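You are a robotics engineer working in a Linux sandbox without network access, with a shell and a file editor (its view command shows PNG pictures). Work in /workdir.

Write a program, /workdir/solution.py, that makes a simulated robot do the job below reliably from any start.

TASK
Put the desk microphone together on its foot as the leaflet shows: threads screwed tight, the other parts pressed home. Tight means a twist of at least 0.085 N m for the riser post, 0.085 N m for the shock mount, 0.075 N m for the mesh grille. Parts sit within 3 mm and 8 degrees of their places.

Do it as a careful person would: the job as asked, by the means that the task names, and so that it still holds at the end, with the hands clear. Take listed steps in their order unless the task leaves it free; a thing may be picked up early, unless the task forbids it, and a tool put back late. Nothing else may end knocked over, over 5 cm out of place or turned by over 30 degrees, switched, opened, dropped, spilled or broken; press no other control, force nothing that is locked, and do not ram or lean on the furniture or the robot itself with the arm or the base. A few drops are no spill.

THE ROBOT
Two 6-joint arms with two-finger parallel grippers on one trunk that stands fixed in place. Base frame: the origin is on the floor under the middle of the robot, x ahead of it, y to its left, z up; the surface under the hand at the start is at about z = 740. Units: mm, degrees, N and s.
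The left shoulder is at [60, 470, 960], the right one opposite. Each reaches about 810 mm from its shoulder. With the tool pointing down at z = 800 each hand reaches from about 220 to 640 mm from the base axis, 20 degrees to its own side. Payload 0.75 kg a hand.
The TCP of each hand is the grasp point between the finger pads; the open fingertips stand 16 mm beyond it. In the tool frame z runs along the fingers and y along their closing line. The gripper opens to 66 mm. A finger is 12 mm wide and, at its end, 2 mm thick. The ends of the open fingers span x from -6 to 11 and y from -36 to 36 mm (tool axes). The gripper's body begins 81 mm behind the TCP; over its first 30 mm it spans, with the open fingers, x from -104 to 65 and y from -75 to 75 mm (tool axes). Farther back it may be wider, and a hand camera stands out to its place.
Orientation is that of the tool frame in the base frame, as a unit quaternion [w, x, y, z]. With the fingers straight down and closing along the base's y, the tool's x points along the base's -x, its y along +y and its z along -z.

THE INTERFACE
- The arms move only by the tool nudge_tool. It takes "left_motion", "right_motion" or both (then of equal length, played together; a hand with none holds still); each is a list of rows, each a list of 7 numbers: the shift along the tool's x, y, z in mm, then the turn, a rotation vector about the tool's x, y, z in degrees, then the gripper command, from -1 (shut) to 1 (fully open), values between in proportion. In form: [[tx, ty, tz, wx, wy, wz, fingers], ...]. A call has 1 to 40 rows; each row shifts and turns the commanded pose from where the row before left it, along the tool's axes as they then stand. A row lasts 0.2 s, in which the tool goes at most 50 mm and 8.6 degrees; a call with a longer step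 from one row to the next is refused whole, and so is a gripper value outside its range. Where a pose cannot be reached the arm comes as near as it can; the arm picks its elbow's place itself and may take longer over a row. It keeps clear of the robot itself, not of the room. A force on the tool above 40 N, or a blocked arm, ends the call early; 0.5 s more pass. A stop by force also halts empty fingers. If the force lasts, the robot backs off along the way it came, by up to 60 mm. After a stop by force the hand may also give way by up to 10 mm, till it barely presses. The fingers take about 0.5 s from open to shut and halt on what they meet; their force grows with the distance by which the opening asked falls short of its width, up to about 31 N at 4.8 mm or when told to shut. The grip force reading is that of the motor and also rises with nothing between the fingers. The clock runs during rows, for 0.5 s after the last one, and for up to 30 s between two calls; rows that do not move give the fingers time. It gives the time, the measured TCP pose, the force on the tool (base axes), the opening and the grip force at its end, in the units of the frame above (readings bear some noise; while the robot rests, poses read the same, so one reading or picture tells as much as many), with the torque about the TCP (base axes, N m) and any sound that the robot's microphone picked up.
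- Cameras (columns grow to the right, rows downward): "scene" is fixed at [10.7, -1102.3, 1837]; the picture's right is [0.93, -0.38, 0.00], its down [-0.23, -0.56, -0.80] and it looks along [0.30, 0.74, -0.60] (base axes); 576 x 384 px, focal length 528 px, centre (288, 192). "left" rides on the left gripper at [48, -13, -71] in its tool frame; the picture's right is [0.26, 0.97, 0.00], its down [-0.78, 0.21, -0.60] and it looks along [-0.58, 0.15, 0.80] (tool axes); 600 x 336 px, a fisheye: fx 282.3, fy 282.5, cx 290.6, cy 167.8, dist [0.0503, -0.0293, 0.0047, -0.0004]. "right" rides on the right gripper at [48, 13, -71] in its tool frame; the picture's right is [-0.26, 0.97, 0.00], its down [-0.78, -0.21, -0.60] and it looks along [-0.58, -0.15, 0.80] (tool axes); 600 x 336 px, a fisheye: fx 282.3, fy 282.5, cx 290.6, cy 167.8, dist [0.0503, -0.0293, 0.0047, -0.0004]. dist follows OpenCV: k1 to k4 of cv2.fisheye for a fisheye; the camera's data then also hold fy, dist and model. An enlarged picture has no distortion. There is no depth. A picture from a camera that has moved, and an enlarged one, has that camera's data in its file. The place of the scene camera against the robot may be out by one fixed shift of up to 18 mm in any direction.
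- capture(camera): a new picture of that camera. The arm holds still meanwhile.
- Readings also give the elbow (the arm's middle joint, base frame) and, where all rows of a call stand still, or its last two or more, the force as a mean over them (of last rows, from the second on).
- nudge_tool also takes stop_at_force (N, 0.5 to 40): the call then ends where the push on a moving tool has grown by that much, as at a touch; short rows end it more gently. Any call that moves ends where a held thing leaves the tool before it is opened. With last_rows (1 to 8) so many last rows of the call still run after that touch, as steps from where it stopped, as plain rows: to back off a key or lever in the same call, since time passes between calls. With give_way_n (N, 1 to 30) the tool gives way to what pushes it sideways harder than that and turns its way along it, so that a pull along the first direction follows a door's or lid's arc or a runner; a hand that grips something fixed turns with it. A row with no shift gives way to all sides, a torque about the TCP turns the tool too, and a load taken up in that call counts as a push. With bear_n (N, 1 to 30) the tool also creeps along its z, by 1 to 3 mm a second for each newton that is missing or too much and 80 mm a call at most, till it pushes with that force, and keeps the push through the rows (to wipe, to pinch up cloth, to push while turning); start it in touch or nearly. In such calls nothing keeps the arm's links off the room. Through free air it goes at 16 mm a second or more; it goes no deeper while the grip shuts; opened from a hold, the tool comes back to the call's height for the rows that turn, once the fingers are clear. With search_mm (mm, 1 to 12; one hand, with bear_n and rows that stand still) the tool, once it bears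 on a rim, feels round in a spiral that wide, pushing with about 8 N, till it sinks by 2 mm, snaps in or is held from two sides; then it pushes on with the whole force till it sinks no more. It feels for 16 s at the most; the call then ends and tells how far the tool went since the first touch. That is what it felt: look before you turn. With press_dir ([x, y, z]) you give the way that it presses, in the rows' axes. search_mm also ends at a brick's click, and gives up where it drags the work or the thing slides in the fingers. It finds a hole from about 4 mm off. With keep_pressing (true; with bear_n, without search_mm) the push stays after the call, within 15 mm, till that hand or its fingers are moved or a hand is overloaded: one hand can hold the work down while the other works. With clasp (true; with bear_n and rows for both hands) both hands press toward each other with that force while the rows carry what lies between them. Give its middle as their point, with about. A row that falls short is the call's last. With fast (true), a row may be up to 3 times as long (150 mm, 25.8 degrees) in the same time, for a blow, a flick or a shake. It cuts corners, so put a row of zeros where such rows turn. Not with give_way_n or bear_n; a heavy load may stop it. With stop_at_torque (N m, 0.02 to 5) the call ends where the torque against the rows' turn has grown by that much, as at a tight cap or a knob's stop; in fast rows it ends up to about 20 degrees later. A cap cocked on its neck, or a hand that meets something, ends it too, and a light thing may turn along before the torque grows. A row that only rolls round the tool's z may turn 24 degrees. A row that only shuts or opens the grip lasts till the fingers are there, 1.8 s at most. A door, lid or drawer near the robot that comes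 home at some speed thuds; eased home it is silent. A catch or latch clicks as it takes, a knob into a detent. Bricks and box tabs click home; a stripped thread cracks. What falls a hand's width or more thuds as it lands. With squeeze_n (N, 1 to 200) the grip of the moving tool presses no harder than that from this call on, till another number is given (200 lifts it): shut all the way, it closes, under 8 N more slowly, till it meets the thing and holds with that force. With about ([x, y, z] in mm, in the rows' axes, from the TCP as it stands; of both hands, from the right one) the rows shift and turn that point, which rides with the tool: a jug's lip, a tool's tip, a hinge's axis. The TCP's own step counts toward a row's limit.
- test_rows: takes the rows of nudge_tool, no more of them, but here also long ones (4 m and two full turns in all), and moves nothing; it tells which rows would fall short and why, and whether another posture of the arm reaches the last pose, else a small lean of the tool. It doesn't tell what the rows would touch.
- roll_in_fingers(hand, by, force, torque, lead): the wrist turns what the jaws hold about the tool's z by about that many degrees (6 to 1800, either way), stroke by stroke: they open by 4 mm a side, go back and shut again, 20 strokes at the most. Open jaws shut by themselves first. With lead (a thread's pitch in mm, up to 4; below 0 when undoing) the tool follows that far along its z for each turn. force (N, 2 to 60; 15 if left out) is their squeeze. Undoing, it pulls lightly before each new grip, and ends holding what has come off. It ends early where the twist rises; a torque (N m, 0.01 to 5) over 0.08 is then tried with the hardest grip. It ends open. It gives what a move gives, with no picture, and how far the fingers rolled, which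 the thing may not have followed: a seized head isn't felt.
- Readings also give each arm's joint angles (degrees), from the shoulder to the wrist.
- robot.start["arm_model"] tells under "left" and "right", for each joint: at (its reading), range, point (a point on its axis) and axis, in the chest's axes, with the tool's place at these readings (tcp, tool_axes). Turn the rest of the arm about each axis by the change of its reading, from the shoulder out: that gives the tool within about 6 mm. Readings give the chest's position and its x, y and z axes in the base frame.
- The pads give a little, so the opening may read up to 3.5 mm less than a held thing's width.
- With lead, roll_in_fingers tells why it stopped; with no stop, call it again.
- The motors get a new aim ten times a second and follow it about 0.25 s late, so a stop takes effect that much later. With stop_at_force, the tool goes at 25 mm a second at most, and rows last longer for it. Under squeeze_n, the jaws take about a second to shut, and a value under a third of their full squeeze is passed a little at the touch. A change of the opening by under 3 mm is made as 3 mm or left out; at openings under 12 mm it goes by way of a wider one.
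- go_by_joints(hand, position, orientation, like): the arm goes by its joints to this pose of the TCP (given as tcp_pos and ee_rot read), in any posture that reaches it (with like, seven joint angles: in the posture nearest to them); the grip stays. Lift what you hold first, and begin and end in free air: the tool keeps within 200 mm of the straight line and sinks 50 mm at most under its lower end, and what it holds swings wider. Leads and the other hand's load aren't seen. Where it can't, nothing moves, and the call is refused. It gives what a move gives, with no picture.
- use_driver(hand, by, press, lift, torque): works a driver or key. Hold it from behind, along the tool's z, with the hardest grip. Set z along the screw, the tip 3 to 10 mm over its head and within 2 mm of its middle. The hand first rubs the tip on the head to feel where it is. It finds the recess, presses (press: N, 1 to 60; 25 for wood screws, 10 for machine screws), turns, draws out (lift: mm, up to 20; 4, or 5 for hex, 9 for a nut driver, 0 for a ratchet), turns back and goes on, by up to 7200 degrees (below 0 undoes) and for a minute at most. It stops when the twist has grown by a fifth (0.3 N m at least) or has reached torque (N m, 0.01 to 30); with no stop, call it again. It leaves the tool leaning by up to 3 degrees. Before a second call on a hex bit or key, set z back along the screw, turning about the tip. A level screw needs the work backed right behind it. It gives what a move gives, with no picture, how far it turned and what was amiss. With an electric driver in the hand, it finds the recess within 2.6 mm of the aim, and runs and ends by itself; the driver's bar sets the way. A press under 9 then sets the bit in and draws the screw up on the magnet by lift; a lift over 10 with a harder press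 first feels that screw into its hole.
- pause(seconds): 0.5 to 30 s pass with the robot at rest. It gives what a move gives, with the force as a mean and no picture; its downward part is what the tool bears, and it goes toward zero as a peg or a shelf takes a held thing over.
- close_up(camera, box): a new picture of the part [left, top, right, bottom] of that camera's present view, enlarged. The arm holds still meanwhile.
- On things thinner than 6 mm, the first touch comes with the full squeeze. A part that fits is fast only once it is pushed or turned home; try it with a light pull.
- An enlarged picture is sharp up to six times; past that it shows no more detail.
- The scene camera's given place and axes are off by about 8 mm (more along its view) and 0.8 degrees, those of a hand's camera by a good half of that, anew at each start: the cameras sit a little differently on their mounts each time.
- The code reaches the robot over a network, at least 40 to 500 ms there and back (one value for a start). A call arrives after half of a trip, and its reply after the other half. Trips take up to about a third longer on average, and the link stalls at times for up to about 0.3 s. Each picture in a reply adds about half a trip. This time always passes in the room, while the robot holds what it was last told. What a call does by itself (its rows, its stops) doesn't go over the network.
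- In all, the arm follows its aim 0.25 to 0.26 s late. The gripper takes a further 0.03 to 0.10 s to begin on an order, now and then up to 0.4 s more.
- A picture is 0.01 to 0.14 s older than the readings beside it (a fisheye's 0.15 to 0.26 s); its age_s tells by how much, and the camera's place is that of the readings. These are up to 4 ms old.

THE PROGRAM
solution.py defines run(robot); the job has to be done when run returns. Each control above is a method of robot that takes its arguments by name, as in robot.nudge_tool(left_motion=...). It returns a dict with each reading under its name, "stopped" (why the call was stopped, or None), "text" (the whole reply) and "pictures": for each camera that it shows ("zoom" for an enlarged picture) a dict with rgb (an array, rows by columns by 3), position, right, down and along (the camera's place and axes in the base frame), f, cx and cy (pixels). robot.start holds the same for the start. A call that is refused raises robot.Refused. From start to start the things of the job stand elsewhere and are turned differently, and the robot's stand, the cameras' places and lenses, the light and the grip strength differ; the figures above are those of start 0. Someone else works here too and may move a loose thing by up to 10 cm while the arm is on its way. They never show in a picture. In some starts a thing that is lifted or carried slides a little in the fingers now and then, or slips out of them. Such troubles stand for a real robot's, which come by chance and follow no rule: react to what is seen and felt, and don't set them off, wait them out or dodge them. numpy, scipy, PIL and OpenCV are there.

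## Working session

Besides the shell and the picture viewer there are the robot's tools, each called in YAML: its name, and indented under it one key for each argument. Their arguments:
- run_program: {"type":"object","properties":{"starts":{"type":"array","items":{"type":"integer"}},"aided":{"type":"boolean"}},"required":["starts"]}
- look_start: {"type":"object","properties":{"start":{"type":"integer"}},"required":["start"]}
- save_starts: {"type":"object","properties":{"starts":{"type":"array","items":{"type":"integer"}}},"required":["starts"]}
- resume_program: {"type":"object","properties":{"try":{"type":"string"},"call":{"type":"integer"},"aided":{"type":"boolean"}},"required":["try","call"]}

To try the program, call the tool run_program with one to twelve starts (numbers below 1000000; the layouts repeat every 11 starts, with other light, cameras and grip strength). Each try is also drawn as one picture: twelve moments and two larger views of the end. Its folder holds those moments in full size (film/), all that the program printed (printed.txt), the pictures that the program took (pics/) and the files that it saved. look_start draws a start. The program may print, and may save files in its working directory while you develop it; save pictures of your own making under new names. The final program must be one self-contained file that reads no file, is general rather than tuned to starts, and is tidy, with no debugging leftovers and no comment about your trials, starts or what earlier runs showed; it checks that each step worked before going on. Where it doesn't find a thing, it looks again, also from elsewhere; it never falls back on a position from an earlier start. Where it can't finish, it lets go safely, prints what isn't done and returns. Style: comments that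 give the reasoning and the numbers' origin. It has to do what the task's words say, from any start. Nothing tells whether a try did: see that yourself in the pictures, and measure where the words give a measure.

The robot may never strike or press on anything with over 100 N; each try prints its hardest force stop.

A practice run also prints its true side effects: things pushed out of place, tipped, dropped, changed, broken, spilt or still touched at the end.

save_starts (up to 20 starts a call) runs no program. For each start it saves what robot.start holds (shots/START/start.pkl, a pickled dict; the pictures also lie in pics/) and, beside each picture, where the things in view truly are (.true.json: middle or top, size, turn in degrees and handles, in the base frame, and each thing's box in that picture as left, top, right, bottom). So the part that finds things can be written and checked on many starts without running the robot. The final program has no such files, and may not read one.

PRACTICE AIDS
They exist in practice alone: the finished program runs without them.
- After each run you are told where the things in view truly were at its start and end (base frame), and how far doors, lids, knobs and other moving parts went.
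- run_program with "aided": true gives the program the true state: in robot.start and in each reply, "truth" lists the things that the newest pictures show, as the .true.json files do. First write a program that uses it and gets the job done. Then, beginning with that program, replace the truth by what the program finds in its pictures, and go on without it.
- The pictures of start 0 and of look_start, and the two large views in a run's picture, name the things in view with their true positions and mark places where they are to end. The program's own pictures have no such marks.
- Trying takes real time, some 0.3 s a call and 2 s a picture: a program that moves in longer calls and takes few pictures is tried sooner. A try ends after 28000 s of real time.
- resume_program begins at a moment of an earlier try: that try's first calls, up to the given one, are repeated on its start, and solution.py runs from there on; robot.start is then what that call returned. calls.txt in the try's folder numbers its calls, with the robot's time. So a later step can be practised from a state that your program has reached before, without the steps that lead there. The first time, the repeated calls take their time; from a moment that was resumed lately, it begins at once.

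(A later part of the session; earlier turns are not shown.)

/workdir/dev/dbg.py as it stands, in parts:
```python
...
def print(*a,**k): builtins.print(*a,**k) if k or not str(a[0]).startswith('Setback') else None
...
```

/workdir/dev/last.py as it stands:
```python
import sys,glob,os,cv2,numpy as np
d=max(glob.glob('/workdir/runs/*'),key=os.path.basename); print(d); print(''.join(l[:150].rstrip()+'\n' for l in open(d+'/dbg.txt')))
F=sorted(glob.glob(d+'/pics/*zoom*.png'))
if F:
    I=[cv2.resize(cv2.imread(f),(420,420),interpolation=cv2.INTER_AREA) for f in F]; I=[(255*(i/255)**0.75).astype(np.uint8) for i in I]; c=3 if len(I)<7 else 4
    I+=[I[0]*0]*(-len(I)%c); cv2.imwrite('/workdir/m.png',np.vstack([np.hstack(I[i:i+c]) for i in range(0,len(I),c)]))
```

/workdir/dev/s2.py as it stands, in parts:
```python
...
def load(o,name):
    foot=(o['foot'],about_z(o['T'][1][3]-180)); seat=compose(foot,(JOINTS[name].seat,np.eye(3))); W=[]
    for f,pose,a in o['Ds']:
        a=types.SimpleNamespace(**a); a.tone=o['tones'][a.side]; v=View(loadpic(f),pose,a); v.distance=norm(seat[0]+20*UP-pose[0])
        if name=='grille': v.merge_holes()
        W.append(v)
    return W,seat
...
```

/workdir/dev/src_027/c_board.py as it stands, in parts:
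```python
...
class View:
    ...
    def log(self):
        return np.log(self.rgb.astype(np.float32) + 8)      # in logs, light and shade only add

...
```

```bash
cd /workdir; python3 dev/last.py | grep -v -e confirm -e 'hover 4' -e " at " -e STATE
```

```text
/workdir/runs/033_start44
   0   0 resumed /workdir/runs/027_start44/state_604_hover_foam.pkl
   3   1   in hand foam [0.12, 0.03, 0.12, 0.13, 0.16, 0.16, 0.06, 0.07, 0.04, 0.03, 0.16] [ 2.26  0.23 23.38] [-0.02 -0.   -1.  ] was [5.38 0.   4.37
   7   1 put foam [ 43.66  32.03 101.54   0.08  45.93   3.06] [-0.9  -1.18 -0.25] [0.3 1.8 7.4]
  13   3 study foam 0.93 0.4 [ 365.15 -179.14  740.01] [0.01 0.   1.  ] 92 <362 -182 770 y132 t0>
  13   3 take foam right [ 43.63  32.11 101.55   0.13  46.67  11.56] 0.0 [ 0.  0. 32.]
  19   4 TROUBLE the right arm was stopped: stopped in row 2 (right hand): the held thing left the tool; the commanded pose is now the measured one
  27   6 study foot 1.13 0.69 [304.46   6.73 739.9 ] [0. 0. 1.] -63 <302 5 756 y26 t0>
  32   8 study foam 0.97 0.46 [ 364.92 -177.49  739.69] [0.   0.01 1.  ] 74 <361 -180 770 y136 t0>
  32   8 take foam right [ 44.1   32.27 101.22  -0.18  46.89 -10.27] 0.1 [ 0.  0. 32.]
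  38   9 TROUBLE the right arm was stopped: stopped in row 2 (right hand): the held thing left the tool; the commanded pose is now the measured one
  46  11 study foot 1.11 0.73 [304.6    6.89 740.24] [0. 0. 1.] -64 <302 5 756 y26 t0>
  51  13 study foam 0.99 0.43 [ 365.62 -179.12  740.24] [-0.01  0.    1.  ] 100 <362 -182 770 y134 t0>
  51  13 take foam right [ 43.86  31.88 101.96  -0.4   46.     4.23] 0.1 [ 0.  0. 32.]
  57  14 TROUBLE the right arm was stopped: stopped in row 1 (right hand): the held thing left the tool; the commanded pose is now the measured one
  85  26 found foam 0.91 [ 364.82 -178.87  765.24] [-0.02  0.    1.  ] <361 -182 770 y134 t0>
  85  26 found filter 1.09 [645.75 -72.48 763.54] [ 0.01 -1.   -0.02] <643 -48 765 y0 t90>
  89  28 study foot 1.06 0.67 [304.23   6.67 740.25] [0. 0. 1.] -64 <302 5 756 y26 t0>
  94  30 study foam 0.97 0.42 [ 364.55 -179.37  739.78] [0.01 0.01 1.  ] 90 <361 -182 770 y134 t0>
  94  30 take foam right [ 43.62  32.05 101.65  -0.11  46.79  34.03] 0.1 [ 0.  0. 32.]
 101  31 TROUBLE the right arm was stopped: stopped in row 1 (right hand): the held thing left the tool; the commanded pose is now the measured one
 109  33 study foot 1.14 0.74 [304.3    6.96 740.07] [0. 0. 1.] -63 <302 5 756 y26 t0>
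 114  35 study foam 0.99 0.48 [ 363.53 -178.7   740.  ] [0. 0. 1.] 89 <360 -181 770 y136 t0>
 114  35 take foam right [ 43.95  31.93 101.9    0.1   46.36  -4.65] 0.1 [ 0.  0. 32.]
 119  36 TROUBLE the right arm was stopped: stopped in row 2 (right hand): the held thing left the tool; the commanded pose is now the measured one
 127  38 study foot 1.09 0.62 [304.02   6.91 740.48] [0. 0. 1.] -64 <302 5 756 y26 t0>
 132  40 study foam 1.03 0.54 [ 363.1  -177.38  740.3 ] [-0.  0.  1.] 68 <359 -180 770 y135 t0>
 132  40 take foam right [ 44.51  31.79 102.12  -0.25  46.13 -42.83] 0.2 [ 0.  0. 32.]
 139  41 TROUBLE the right arm was stopped: stopped in row 2 (right hand): the held thing left the tool; the commanded pose is now the measured one
Traceback (most recent call last):
  File "solution.py", line 2231, in harness
    try: f(ROBOT)
         ~^^^^^^^
  File "solution.py", line 2245, in main
    exec(open('/workdir/dev/foam_variant.py').read(),{**globals(),**locals()})
    ~~~~^^^^^^^^^^^^^^^^^^^^^^^^^^^^^^^^^^^^^^^^^^^^^^^^^^^^^^^^^^^^^^^^^^^^^^
  File "<string>", line 2, in <module>
  File "solution.py", line 2147, in persist
    raise Trouble("too many setbacks")
<run_path>.Trouble: too many setbacks
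 139  41 END robot 1852 s, real 465 s, cpu 41 s
```

```bash
cd /workdir; cat > /tmp/w7.py <<'E'
import pickle,sys
d,a,b=sys.argv[1],int(sys.argv[2]),int(sys.argv[3])
L=pickle.load(open(f'runs/{d}/log.pkl','rb')); side='right'
for k in range(a,min(b,len(L))):
    n,kw,r=L[k]; f=[t for t in r.get('truth') or [] if 'foam' in t['name']]; m=kw.get(side+'_motion')
    print(k,n,m and len(m),m and round(m[-1][6]*33+33,1),r.get(side+'_tcp_pos'),r.get(side+'_gripper_width'),r.get(side+'_finger_force'),r.get('time_s'),str(r.get('stopped'))[:20],f and (f[0]['centre'],f[0]['size'],f[0]['tilt']))
E
python3 /tmp/w7.py 033_start44 14 22;python3 /tmp/w7.py 033_start44 53 59; python3 /tmp/w7.py 032_start52 16 26
```

```text
14 nudge_tool 17 66.0 [367.4, -181.3, 836.5] 65.5 0.0 1485.0 None ([362.0, -182.0, 770.0], [54.0, 54.0, 60.0], 0)
15 close_up None None None None None None None ([362.0, -182.0, 770.0], [54.0, 54.0, 60.0], 0)
16 nudge_tool 6 66.0 [369.2, -182.3, 801.8] 65.5 0.1 1487.7 None ([362.0, -182.0, 770.0], [54.0, 54.0, 60.0], 0)
17 nudge_tool 3 66.0 [368.0, -181.7, 801.3] 65.5 0.0 1489.2 None ([362.0, -182.0, 770.0], [54.0, 54.0, 60.0], 0)
18 nudge_tool 7 66.0 [367.3, -180.5, 776.5] 65.5 0.1 1491.5 None ([362.0, -182.0, 770.0], [54.0, 54.0, 60.0], 0)
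19 nudge_tool 3 47.0 [366.5, -180.7, 775.0] 47.3 0.7 1493.4 stopped in row 2 (ri ([362.0, -180.0, 770.0], [54.0, 54.0, 60.0], 0)
20 go_by_joints None None [366.2, -180.6, 775.1] 47.1 1.1 1494.5 None ([362.0, -180.0, 770.0], [54.0, 54.0, 60.0], 0)
21 nudge_tool 3 66.0 [366.3, -180.5, 775.2] 66.0 0.1 1496.2 None ([361.0, -180.0, 770.0], [54.0, 54.0, 60.0], 0)
53 close_up None None None None None None None ([362.0, -182.0, 770.0], [54.0, 54.0, 60.0], 0)
54 nudge_tool 6 66.0 [368.2, -180.6, 802.8] 66.0 0.0 1613.6 None ([362.0, -182.0, 770.0], [54.0, 54.0, 60.0], 0)
55 nudge_tool 2 66.0 [367.1, -181.0, 800.0] 66.0 0.0 1614.9 None ([362.0, -182.0, 770.0], [54.0, 54.0, 60.0], 0)
56 nudge_tool 7 66.0 [367.4, -180.2, 776.1] 66.0 0.1 1617.2 None ([362.0, -182.0, 770.0], [54.0, 54.0, 60.0], 0)
57 nudge_tool 3 47.0 [367.4, -180.9, 775.2] 45.5 1.4 1619.0 stopped in row 1 (ri ([361.0, -182.0, 770.0], [54.0, 54.0, 60.0], 0)
58 go_by_joints None None [367.2, -181.0, 775.3] 45.5 0.6 1620.1 None ([361.0, -182.0, 770.0], [54.0, 54.0, 60.0], 0)
16 nudge_tool 3 66.0 [367.8, -178.2, 801.3] 66.0 0.1 1198.2 None ([364.0, -181.0, 770.0], [54.0, 54.0, 60.0], 0)
17 nudge_tool 6 66.0 [367.6, -177.8, 777.4] 66.0 0.1 1200.0 None ([364.0, -181.0, 770.0], [54.0, 54.0, 60.0], 0)
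18 nudge_tool 3 47.1 [367.4, -178.2, 776.4] 47.3 1.5 1201.5 None ([364.0, -181.0, 770.0], [54.0, 54.0, 60.0], 0)
19 nudge_tool 3 50.5 [367.1, -178.1, 776.2] 50.4 0.1 1202.7 None ([364.0, -181.0, 770.0], [54.0, 54.0, 60.0], 0)
20 nudge_tool 10 50.5 [366.7, -178.5, 775.7] 50.4 0.8 1205.4 None ([364.0, -181.0, 770.0], [54.0, 54.0, 60.0], 0)
21 nudge_tool 9 50.5 [366.6, -181.2, 811.8] 50.4 0.4 1207.8 None ([363.0, -183.0, 806.0], [54.0, 54.0, 60.0], 0)
22 nudge_tool 21 50.5 [306.3, 6.2, 982.7] 50.4 0.9 1212.8 None ([301.0, 3.0, 977.0], [54.0, 54.0, 60.0], 0)
23 nudge_tool 6 50.5 [306.3, 6.3, 980.9] 50.4 1.0 1214.7 None ([301.0, 4.0, 975.0], [54.0, 54.0, 60.0], 0)
24 nudge_tool 7 50.5 [263.1, 41.6, 989.8] 50.4 0.5 1216.8 None ([258.0, 38.0, 983.0], [54.0, 54.0, 60.0], 0)
25 close_up None None None None None None None ([258.0, 38.0, 983.0], [54.0, 54.0, 60.0], 0)
```

```bash
cd /workdir; ls; ls src dev; wc -l src/*; cat build.sh; cat dev/foam_variant.py; cat dev/foam1.py
```

```text
__pycache__
build.sh
cal
dev
m.png
m_scene.png
mont.py
pics
runs
shots
showtruth.py
solution.py
src
start0
dev:
cached.py
d1.py
d2.py
d3.py
dbg.py
e1.py
e2.py
e3.py
e4.py
e5.py
e6.py
e7.py
e8.py
ed.py
f1.py
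f2.py
fake.py
foam1.py
foam_variant.py
full.py
g1.py
g2.py
g3.py
g4.py
g5.py
g6.py
g7.py
g8.py
g9.py
grid0.py
gt.pkl
gt.py
h1.py
kin0.py
lab.py
last.py
lib0.py
log.py
m1.py
m2.py
m3.py
m4.py
mkset.py
only_filter.py
s1.py
s2.py
s3.py
s4.py
set.pkl
slips.py
sol_026.py
sol_027.py
src_026
src_027
src_ctx3
t3.py
t4.py
t5.py
t6.py
t7.py
t8.py
ts.py
ts2.py
ts3.py
ts4.py
ts5.py
util.py
x.py
x13.py

src:
a_head.py
b_arm.py
c_board.py
d_shapes.py
e_fit.py
f_parts.py
g_search.py
h_plan.py
i_eyes.py
j_job.py
    91 src/a_head.py
   302 src/b_arm.py
   271 src/c_board.py
   163 src/d_shapes.py
    64 src/e_fit.py
    69 src/f_parts.py
   201 src/g_search.py
   280 src/h_plan.py
   188 src/i_eyes.py
   520 src/j_job.py
  2149 total
#!/bin/bash
# build.sh dev-files...
cd /workdir; for f in src/*.py "$@"; do cat $f; echo; echo; done > solution.py; python3 -m py_compile solution.py
arm.move(shifted(arm.pose,25*UP),step=5); job.put(job.places(arm,'foam',True))
job.persist(job.fit,'foam')
def main(robot):
    job,kw=resumed(robot,'027','hover_foam'); goal=kw['goal']; arm=job.arm
    exec(open('/workdir/dev/foam_variant.py').read(),{**globals(),**locals()})
def run(robot): harness(robot,main)
```

```bash
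cd /workdir; cat src/j_job.py
```

```text
# ---------------------------------------------------------------------------------------------
# Handling the parts
# ---------------------------------------------------------------------------------------------

class Hands(Eyes):
    """Takes parts, and puts them down where and how they are easier to take."""

    hold = None                        # the hold in which the working hand has its part

    def reach_for(self, name, plan):
        """Goes to a planned grasp with open fingers, and corrects it by a last look on the way."""
        bench, arm, hold = self.bench, plan.arm, plan.hold
        self.use(arm)
        self.hold, arm.opening = hold, hold.opening
        say("take", name, arm.side, plan.q, round(plan.cost, 1), hold.point)  #D
        bench.travel(arm, arm.posture(backed(plan.pose, APPROACH)))
        place = lambda: bench.poses[name][0] + bench.poses[name][1] @ hold.point
        planned = place()
        self.confirm(name, [self.look(name, planned, min(SHAPES[name].radius + 15, 55))])
        goal = shifted(plan.pose, place() - planned)
        arm.move(backed(goal, 25), step=10)
        arm.settle(backed(goal, 25), within=1.2)
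        arm.move(goal, step=5, free=False)
        say("  at", goal[0] - arm.pose[0], arm.force)  #D
        if norm(goal[0] - arm.pose[0]) > 8:
            raise Trouble(f"the fingers don't get round the {name}")

    def shut(self, name, squeeze=200):
        arm = self.arm
        if name == "foam":
            # Half a newton flattens it by 3.5 mm, and any flatter it won't go over the grille. The robot
            # takes so light a hold for a lost one, unless the fingers have opened to it.
            arm.grip(self.hold.width - 7, squeeze_n=200)
            arm.grip(self.hold.width - 3.5)
            arm.wait(10)
            return
        width = arm.grip(0, squeeze_n=squeeze)
        say("  width", width)  #D
        if not -5 < width - self.hold.width < 3:      # the pads give by 3.5 mm
            raise Trouble(f"the fingers shut to {width} mm on the {name}")

    def close_on(self, name, plan):
        """Grasps a part, and returns its pose in the tool frame."""
        self.reach_for(name, plan)
        self.shut(name)
        plan.arm.events = ""
        # Shutting has centred the part and turned it square to the closing line.
        p, R = compose(inverse(plan.arm.pose), self.bench.poses[name])
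        square = swing(R[:, 2], R[:, 2] * [1, 0, 1]) @ R
        return (p + R @ plan.hold.point) * [1, 0, 1] - square @ plan.hold.point, square

    def take(self, name, plan):
        arm = plan.arm
        arm.held = name, self.close_on(name, plan)
        del self.bench.poses[name]
        arm.move(shifted(arm.pose, 38 * UP), step=6, free=False)

    def let_go(self):
        """Opens the fingers and draws the hand back."""
        arm = self.arm
        if arm.held:
            self.bench.poses[arm.held[0]], arm.held = compose(arm.pose, arm.held[1]), None
        arm.grip(self.hold.opening, squeeze_n=200)
        arm.move(backed(arm.pose, APPROACH - 8), step=8)

    def bring_over(self, poses, height):
        """Carries the held part to a height above the best of some poses, and looks how it lies in the
        fingers by then. Returns the tool's pose that puts it there, and whether the look worked."""
        arm = self.arm
        for first in (True, False):
            plan = next(placings(self.bench, arm, *arm.held, self.hold, poses(arm.held[1])), None)
            above = plan and arm.posture(shifted(plan.pose, height * UP))
            if above is None:
                raise Trouble(f"the {arm.held[0]} can't be brought to its place as it is held")
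            self.bench.travel(arm, above)
            if first:
                seen = self.look_in_hand(self.hold.point)
        return plan.pose, seen

    def put(self, poses):
        arm = self.arm
        goal, _ = self.bring_over(poses, 35)
        arm.move(shifted(goal, 8 * UP), step=8)
        arm.settle(shifted(goal, 8 * UP), arm.held[1][0], within=2)
        for height in (2, -1):
            arm.move(shifted(goal, height * UP), step=2.5, free=False)
            if arm.force[2] > 12:      # more than the joints' friction makes
                break
        say("put", arm.held[0], arm.q, goal[0] - arm.pose[0], arm.force)  #D
        self.let_go()

    def places(self, arm, name, upright, anyhow=False):
        """What gives the poses in which to put down a part, from how it is held."""
        spots = free_spots(self.bench, arm, name, self.chance)
        return lambda held: standing(spots) if upright else lying(self.bench, arm, name, held, spots, anyhow)

    def draw_near(self, name, plan):
        """At the very end of the reach just the fingertips get round a part, which is no hold to carry
        it by. It is drawn nearer along the table first. Tells whether that was needed and could be done."""
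        bench, arm = self.bench, plan.arm
        held = compose(inverse(plan.pose), bench.poses[name])
        toward = (arm.shoulder - plan.pose[0]) * [1, 1, 0]
        if norm(toward) < 660 or (held[0] + held[1] @ plan.hold.point)[2] < 9:
            return False
        for aside in (0, 25, -25):
            way = 65 * about_z(aside) @ unit(toward)
            path = arm.line(shifted(plan.pose, way + 6 * UP), step=8, start=arm.posture(shifted(plan.pose, 6 * UP)))
            if path and all(bench.room(arm, q, plan.hold.opening, (name, held), but=[name]) > 3.5 for q in path):
                held = self.close_on(name, plan)
                try:
                    arm.move(shifted(arm.pose, way), step=5, free=False)
                    say("  drawn", arm.q, arm.force, arm.width, truth(self, name))  #D
                    arm.relax()
                finally:
                    bench.poses[name] = compose(arm.pose, held)
                self.let_go()
                return True
        return False

    def shift(self, name):
        """Stands a part up within easy reach. Where no grasp allows that, lays it so that one will."""
        bench = self.bench
        options = [(True, (0, 15, 30, 42, 48, 52, 55, 58, 62))] if SHAPES[name].round else []
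        arms = self.arms if SHAPES[name].round else [self.nearest_arm(bench.middle(name))]
        for upright, slants in options + [(False, range(40, 141, 10))]:
            places = {arm: self.places(arm, name, upright) for arm in arms}
            for plan in itertools.islice(grasps(bench, arms, name, slants, HOLDS[name], self.chance, deepest=-2), 40):
                if SHAPES[name].round and self.draw_near(name, plan):
                    return
                held = compose(inverse(plan.pose), bench.poses[name])
                if any(placings(bench, plan.arm, name, held, plan.hold, places[plan.arm](held))):
                    self.take(name, plan)
                    return self.put(places[plan.arm])
        raise Trouble(f"there is no way to take the {name}")

    def slide_foot(self, spin):
        """Slides the foot by its socket as far toward its home as one grasp allows; it is too heavy to
        lift. Tells whether there was such a grasp."""
        bench = self.bench
        plans = itertools.islice(grasps(bench, self.arms, "foot", (0, 15, 30, 45, 55), HOLDS["foot"], self.chance), 24)
        ways = [(plan.cost + max(map(awkwardness, path)) - done, plan, path) for plan in plans for done, path in slides(bench, plan, spin)]
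        for _, plan, path in sorted(ways, key=lambda way: way[0]):
            arm = plan.arm
            if all(bench.room(arm, q, plan.hold.opening, but=["foot"]) > 3 for q in path):
                held = self.close_on("foot", plan)
                try:
                    arm.follow(path, free=False, push=6 * unit((HOME - bench.poses["foot"][0]) * [1, 1, 0]))
                    say("  slid", len(path), arm.forward(path[-1])[0] - arm.pose[0], path[-1] - arm.q, arm.force, arm.width)  #D
                    arm.relax()
                finally:
                    bench.poses["foot"] = compose(arm.pose, held)
                self.let_go()
                return True
        return False

    def off_seat(self, name):
        """Where a part, held or not, is from its seat."""
        arm = self.arm
        return (compose(arm.pose, arm.held[1]) if arm.held else self.bench.poses[name])[0] - self.bench.seat(name)[0]

    def leave_on_stack(self, name):
        """From now on the part counts as on the microphone, whatever the fingers do."""
        bench = self.bench
        bench.poses[name] = shifted(bench.seat(name), np.clip(self.off_seat(name)[2], 0, JOINTS[name].entry) * UP)
        bench.restack(bench.stack + [name])
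        self.arm.held = None

    def lift(self, height):
        """Lifts the held part as far as the arm can; tells whether it came free."""
        arm = self.arm
        goals = [shifted(arm.pose, share * height * UP) for share in (1, 0.6, 0.3)]
        try:
            arm.move(next(filter(arm.line, goals), arm.pose), step=5, free=False)
        except Trouble:
            if "force" not in arm.events:
                raise
            return False
        return True

    def recover(self):
        """After a setback: puts down what is still held, and brings the hand into free air."""
        arm, bench = self.arm, self.bench
        arm.relax()
        if bench is None:
            return
        if arm.held:
            name = arm.held[0]
            dropped, arm.events = arm.width < 3 or "left the tool" in arm.events, ""
            if not dropped and self.lift(50):
                self.look_in_hand(self.hold.point)
                for upright in (SHAPES[name].round, False):
                    places = self.places(arm, name, upright, anyhow=True)
                    if any(placings(bench, arm, *arm.held, self.hold, places(arm.held[1]))):
                        return self.put(places)
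                raise Trouble(f"there is no place for the {name}")
            # A part that is dropped, or caught, is looked for below the hand first.
            if name == list(JOINTS)[len(bench.stack)] and norm(self.off_seat(name)[:2]) < 15:
                self.leave_on_stack(name)
            else:
                p = arm.pose[0] * [1, 1, 0]
                bench.poses[name], arm.held = (p + bench.ground(p) * UP, np.eye(3)), None
        if self.hold and arm.opening < self.hold.opening:
            arm.grip(self.hold.opening, squeeze_n=200)
        if bench.room(arm, arm.q, arm.width) < 20:
            for away in (backed(arm.pose, 50), backed(arm.pose, 25), shifted(arm.pose, 30 * UP)):
                if arm.line(away):
                    arm.move(away, step=8)
                    break


# ---------------------------------------------------------------------------------------------
# Putting the microphone together
# ---------------------------------------------------------------------------------------------

TIGHT = 0.11                       # N m: the 0.085 asked for, and a margin for the reading's noise
FIRM = 33.0                        # N as read: push fits take up to 30, and the robot stops at 40
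FINGERTIPS = {"body": 20, "capsule": 8, "foam": 10}      # openings at which both tips bear on a part's top
MAX_SETBACKS = 8                   # for one part


class Job(Hands):
    def __init__(self, robot):
        super().__init__(robot)
        self.fitted = []
        self.felt = set()                  # parts that were felt to be tight, or heard to snap home

    def seats(self, name):
        p, R = self.bench.seat(name)
        return standing([p]) if SHAPES[name].round else [(0, (p, frame(UP, side * R[:, 1]))) for side in (1, -1)]

    def bring_foot(self, name):
        """Clears the way, and slides the foot home with its socket toward the arm that will bring the
        filter: that hand comes from outside, slanted, and has to pass the robot's platform, which it
        can from 40 to 90 degrees aside. Tightening turns the foot some 10 degrees clockwise."""
        bench = self.bench
        bare = not bench.stack
        for _ in range(8):
            self.study("foot")
            if "filter" in bench.stack:
                return
            p, R = bench.poses["foot"]
            spin = (10 * bare - 62 * self.nearest_arm(bench.middle("filter")).sign - bearing(R[:, 1]) + 180) % 360 - 180
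            if norm(p - HOME) < (20 if bare else 30) and abs(spin) < (14 if bare else 22 if name == "filter" else 180):
                return
            blocks = lambda other: other != "foot" and bench.in_the_way(bench.middle(other), min(SHAPES[other].radius, 40))
            for other in list(filter(blocks, bench.poses)):
                self.study(other)
                if blocks(other):
                    self.shift(other)
            if not self.slide_foot(spin):
                break
        if norm(bench.poses["foot"][0] - HOME) > 120:      # nearer than that, one hand at least can still work on it
            raise Trouble("the foot doesn't get to its place")

    def fitting_grasp(self, name):
        """A grasp in which a part can be put on and fastened, or None."""
        slants = (0,) if SHAPES[name].round else (54, 58, 62, 66)
        for plan in itertools.islice(grasps(self.bench, self.arms, name, slants, HOLDS[name][:1], self.chance), 20):
            held = compose(inverse(plan.pose), self.bench.poses[name])
            if any(placings(self.bench, plan.arm, name, held, plan.hold, self.seats(name))):
                return plan

    def fetch(self, name):
        for _ in range(6):
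            self.study(name)
            plan = self.fitting_grasp(name)
            if plan:
                return self.take(name, plan)
            self.shift(name)
        raise Trouble(f"the {name} can't be brought to lie well")

    def line_up(self, name):
        """Brings the held part right over what takes it. Returns the tool's pose with the part at its seat."""
        bench, arm, (seat, entry) = self.bench, self.arm, JOINTS[name]
        top = bench.shapes["foot"].height - seat[2] if SHAPES[name].round else entry
        goal, seen = self.bring_over(lambda held: self.seats(name), top + 18)
        if not seen or SHAPES[name].round and angle_between(goal[1][:, 2], -UP) > 14:
            raise Trouble(f"the {name} doesn't lie in the fingers as it should")
        # The target is measured in nearly the posture of the fitting, so that the arm's errors cancel,
        # and past the held part and the fingers: from both sides, and from a little behind.
        views = []
        for x, y in (-10, 55), (-10, -55), (-15, 0):
            for share in (1, 0.5):
                q = arm.posture(shifted(goal, (top + 28) * UP + goal[1] @ [x, y, 0] * share))
                if q is not None and bench.room(arm, q, arm.width, arm.held) > 8:
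                    bench.travel(arm, q)
                    views.append(self.look("foot", bench.seat(name)[0] + (top - 18) * UP, 45))
                    break
        self.confirm("foot", views, doubt=(4, 4, 0.8, 0.3, 0.3, 2))
        bottom = arm.held[1][0]
        goal = shifted(goal, bench.seat(name)[0] - goal[0] - goal[1] @ bottom)
        for height in sorted({top + 14, top + 4, entry + 4}, reverse=True):
            arm.move(shifted(goal, height * UP), step=5)
            if height < top + 14:
                miss = arm.settle(shifted(goal, height * UP), bottom, within=0.8)
                say("  hover", height, miss, arm.q)  #D
        return goal

    def sunk(self, name, by):
        """Whether the held part has gone so far into what takes it. The hand alone doesn't tell: it
        also sinks if the part gives way in the fingers, or slips off to one side."""
        seen = self.look_in_hand(self.hold.point)
        status(self, "  sunk?", name)  #D
        off = self.off_seat(name)
        return seen and -3 < off[2] < JOINTS[name].entry - by and norm(off[:2]) < 6

    def insert(self, name):
        """Sets the held part on what takes it, so far that it stays there."""
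        arm, entry = self.arm, JOINTS[name].entry
        for _ in range(3):
            goal = self.line_up(name)
            save_state(self, "hover_" + name, goal=goal)  #D
            arm.move(shifted(goal, (entry - (16 if name == "foam" else 9)) * UP), step=2, free=False)
            status(self, "  down", name)  #D
            if name == "foam" or self.sunk(name, 4):      # the grille's dome guides the foam; heights are known to 2 mm
                break
            arm.feel_for_hole()
            status(self, "  searched", name)  #D
            # The grille can't fall off the capsule, and turning makes it drop into its thread.
            if self.sunk(name, -3 if name == "grille" else 2.2) or not self.lift(24):
                break      # what holds it so firmly that it can't be lifted has taken it
        else:
            raise Trouble(f"the {name} doesn't go on")
        self.leave_on_stack(name)

    def push(self, name, way, hardest):
        """Pushes straight down, harder each time that the hand stops, till the part snaps home,
        the hand has gone all the way, or the push is as hard as it may be."""
        arm = self.arm
        p, R = arm.pose
        force = 4
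        while "snap" not in arm.events and force < hardest + 14:      # the arm yields more than its aim allows for
            gone = p[2] - arm.pose[0][2]
            try:
                arm.move((p - (gone + np.clip(way - gone, 3, 10)) * UP, R), step=2, free=False, push=-force * UP, rest=2)
            except Trouble:
                break
            status(self, f"  press {force} {way - p[2] + arm.pose[0][2]:.1f}", name)  #D
            if arm.force[2] > hardest - 3 or p[2] - arm.pose[0][2] > way + 6:
                break
            force += 5 * (p[2] - arm.pose[0][2] - gone < 2.5)
        arm.relax()
        if "snap" in arm.events:
            self.felt.add(name)

    def press(self, name):
        """Presses the held part home. One that the fingertips can reach on top is not forced in the
        grip, where it may be cocked."""
        if name != "foam":      # its grip is too light for a push
            self.push(name, self.off_seat(name)[2], 24 if name in FINGERTIPS else FIRM)
        self.let_go()

    def press_on_top(self, name):
        """Presses a part home with the fingertips, which leaves it free to right itself."""
        bench, opening = self.bench, FINGERTIPS[name]
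        tips = lambda side: hold_pose(bench.poses[name][0] + SHAPES[name].height * UP, 0, side, 0, FINGER[0, 0])
        ways = [(awkwardness(q) + self.chance(), arm, tips(side)) for arm in self.arms for side in ROUND
                for q in [arm.posture(backed(tips(side), 30), spare=8)] if q is not None and arm.posture(tips(side)) is not None]
        if not ways:
            raise Trouble(f"the top of the {name} is out of reach")
        _, arm, goal = min(ways, key=lambda way: way[0])
        self.use(arm)
        self.hold, arm.opening, arm.events = None, opening, ""
        bench.travel(arm, arm.posture(backed(goal, 30)))
        self.confirm(name, [self.look(name, goal[0] - 25 * UP, 45)], doubt=(3, 3, 1.5, 1, 1, 1))
        goal = shifted(goal, bench.poses[name][0] + SHAPES[name].height * UP - goal[0] - goal[1] @ (PAD + FINGER[0, 0] * UP))
        arm.move(backed(goal, 6), step=6)
        arm.settle(backed(goal, 6), PAD + FINGER[0, 0] * UP)
        self.push(name, 6 + self.off_seat(name)[2], FIRM)
        arm.move(backed(goal, 30), step=8)

    def over(self, name):
        """The tool's pose straight over a part on the stack, with the fingers round it."""
        R = frame(-UP, self.arm.pose[1][:, 1])
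        return self.bench.poses[name][0] + self.hold.point - R @ (PAD + 4 * UP), R

    def stroke(self, name, degrees):
        """Turns a threaded part in a new grip. Returns the twist that it is left with."""
        arm, hold, bench = self.arm, self.hold, self.bench
        if arm.aim_guessed:
            arm.relax()
        arm.twist(PAD, -degrees / 2 - arm.sign * arm.q[5])
        self.confirm(name, [self.look(name, arm.pose[0] + 15 * arm.pose[1][:, 2], 45)], doubt=(2, 2, 1.5, 1, 1, 1))
        bench.poses["foot"] = shifted(bench.poses["foot"], self.off_seat(name) * [1, 1, 0])      # each stroke drags it a little
        arm.settle(self.over(name), PAD)
        point = arm.pose[1].T @ (bench.poses[name][0] - arm.pose[0]) * [1, 0, 0]
        self.shut(name, THREADS[name] if degrees > 0 else 200)
        arm.wait(2)
        held = compose(inverse(arm.pose), bench.poses[name])
        q0 = arm.q[5]  #D
        try:
            arm.twist(point, degrees, push=5, lead=PITCH, stop_at_torque=0.1 if degrees > 0 else 1)
            stopped = False
        except Trouble:
            stopped = True
        bench.poses[name] = compose(arm.pose, held)[0], bench.poses["foot"][1]
        status(self, f"  stroke {abs(arm.q[5] - q0):.0f} {stopped} {point[0]:.1f}", name)  #D
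        if not stopped:
            arm.grip(hold.opening, squeeze_n=200)
            return 0.0
        # The stop lets the wrist spring back, so a plain short turn follows. What the torque
        # reading drops by as the fingers open is the twist that the part was left with.
        arm.twist(point, 18, push=5)
        arm.wait(3)
        twisted = arm.torque
        arm.grip(hold.opening, squeeze_n=200)
        arm.wait(2)
        say("  twist", round(arm.torque - twisted, 3), truth(self, name))  #D
        return arm.torque - twisted

    def screw(self, name):
        """Turns the part in strokes till it twists the wrist back."""
        arm = self.arm
        arm.relax()
        arm.grip(self.hold.opening, squeeze_n=200)
        if angle_between(arm.pose[1][:, 2], -UP) > 5:      # the part had swung in the fingers
            arm.move(self.over(name), step=5)
        for _ in range(10):
            if self.stroke(name, 270) > TIGHT:
                if self.off_seat(name)[2] < 3:
                    self.felt.add(name)
                    return self.let_go()
                self.stroke(name, -270)      # tight but high: the thread has started askew
        raise Trouble(f"the {name} doesn't get tight")

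    def fasten_again(self, name):
        if name in FINGERTIPS:
            return self.press_on_top(name)
        plan = self.fitting_grasp(name)
        if plan is None:
            raise Trouble(f"the {name} can't be taken again")
        if name in THREADS:
            self.reach_for(name, plan)
            self.screw(name)
        else:
            self.close_on(name, plan)
            self.press(name)

    def sits(self, name):
        """Looks from two sides whether the part on the stack is at its seat."""
        bench, shape = self.bench, SHAPES[name]
        views = self.views(name, bench.seat(name)[0] + 20 * UP, 190, 65, slope=58)
        for doubt in (6, 2):
            foot, _ = fit_pose(bench.shapes["foot"], bench.poses["foot"], views, (doubt, doubt, 1, 0.3, 0.3, 2))
            bench.poses["foot"] = foot
        seat, R = bench.seat(name)
        fits = [fit_pose(shape, (seat + rise * UP, R), views, (2, 2, 4, 3, 3, 3)) for rise in range(0, int(JOINTS[name].entry) + 1, 4)]
        if name == "foam":      # it may be stuck askew, half way down
            fits += [fit_pose(shape, (seat + 17 * UP, about_z(side) @ about_y(lean)), views, (3, 3, 4, 6, 6, 6))
                     for side in range(0, 360, 45) for lean in (15, 28)]
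        pose, support = max(fits, key=lambda fit: fit[1])
        # The bare stack has edges that mimic the next part's, but not its colours: a part that is there has
        # a likeness of 0.85 and more, one that isn't 0.3 or so. Nothing mimics the filter, whose hoop is out of view.
        clues = [view.clues for view in views]
        like = likeness_at(shape, pose, clues, [clue.usable for clue in clues]) if shape.round else 1.0
        say("check", name, round(support, 2), pose[0] - seat, round(angle_between(pose[1][:, 2], R[:, 2]), 1), "foot", foot[0], truth(self, name), truth(self, "foot"), round(like, 2))  #D
        if support < CONVINCING or like < 0.6:
            if self.setbacks:      # the foot has just been found anew, so it is the part that has gone
                bench.restack(bench.stack[:-1])
                self.felt.discard(name)
                bench.poses[name] = foot[0] + 80 * X, np.eye(3)
            raise Trouble(f"the {name} is not to be seen on the microphone")
        bench.poses[name] = pose if name in FINGERTIPS else (pose[0], R)
        # The task allows 3 mm and 8 degrees. Sideways a part has no play, so that only tells a wrong fit.
        miss = pose[0] - seat
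        return abs(miss[2]) < 2.4 and norm(miss[:2]) < 4 and angle_between(pose[1][:, 2], R[:, 2]) < 7

    def fit(self, name):
        bench = self.bench
        if name in bench.stack:
            bench.poses.pop(name, None)      # it goes where the foot goes
        if self.setbacks in (3, 6):      # by now one part may have been taken for another
            self.find_loose_parts(self.overview())
        if self.setbacks or not bench.stack or name == "filter":
            self.bring_foot(name)
        save_state(self, "begin_" + name)  #D
        if name not in bench.stack:
            self.fetch(name)
            self.insert(name)
            self.screw(name) if name in THREADS else self.press(name)
        # A snap may go unheard, so a part that has had two firm pushes more is judged by sight alone.
        for pushes in range(3):
            if self.sits(name) and (name in self.felt or pushes == 2):
                del bench.poses[name]
                return self.fitted.append(name)
            if pushes < 2:
                self.fasten_again(name)
        raise Trouble(f"the {name} is not home")

    def persist(self, step, *arguments):
        """Tries a step till it works; after each setback the hand is first brought to safety."""
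        for self.setbacks in range(MAX_SETBACKS + 1):
            try:
                if self.setbacks:
                    self.recover()
                return step(*arguments)
            except (Trouble, self.robot.Refused) as trouble:
                print(f"Setback: {trouble}.")
                say("TROUBLE", trouble)  #D
        raise Trouble("too many setbacks")

    def park(self):
        if self.bench:
            self.bench.travel(self.arm, PARKED)

    def assemble(self):
        for name in JOINTS:
            self.persist(self.fit, name)


def run(robot):
    job = Job(robot)
    with contextlib.suppress(Trouble):
        job.persist(job.set_up)
        job.assemble()
    with contextlib.suppress(Trouble):
        job.persist(job.recover)
        job.persist(job.park)
    missing = [name for name in JOINTS if name not in job.fitted]
    print(f"Not done: {', '.join(missing)}." if missing else "The microphone is put together.")
```

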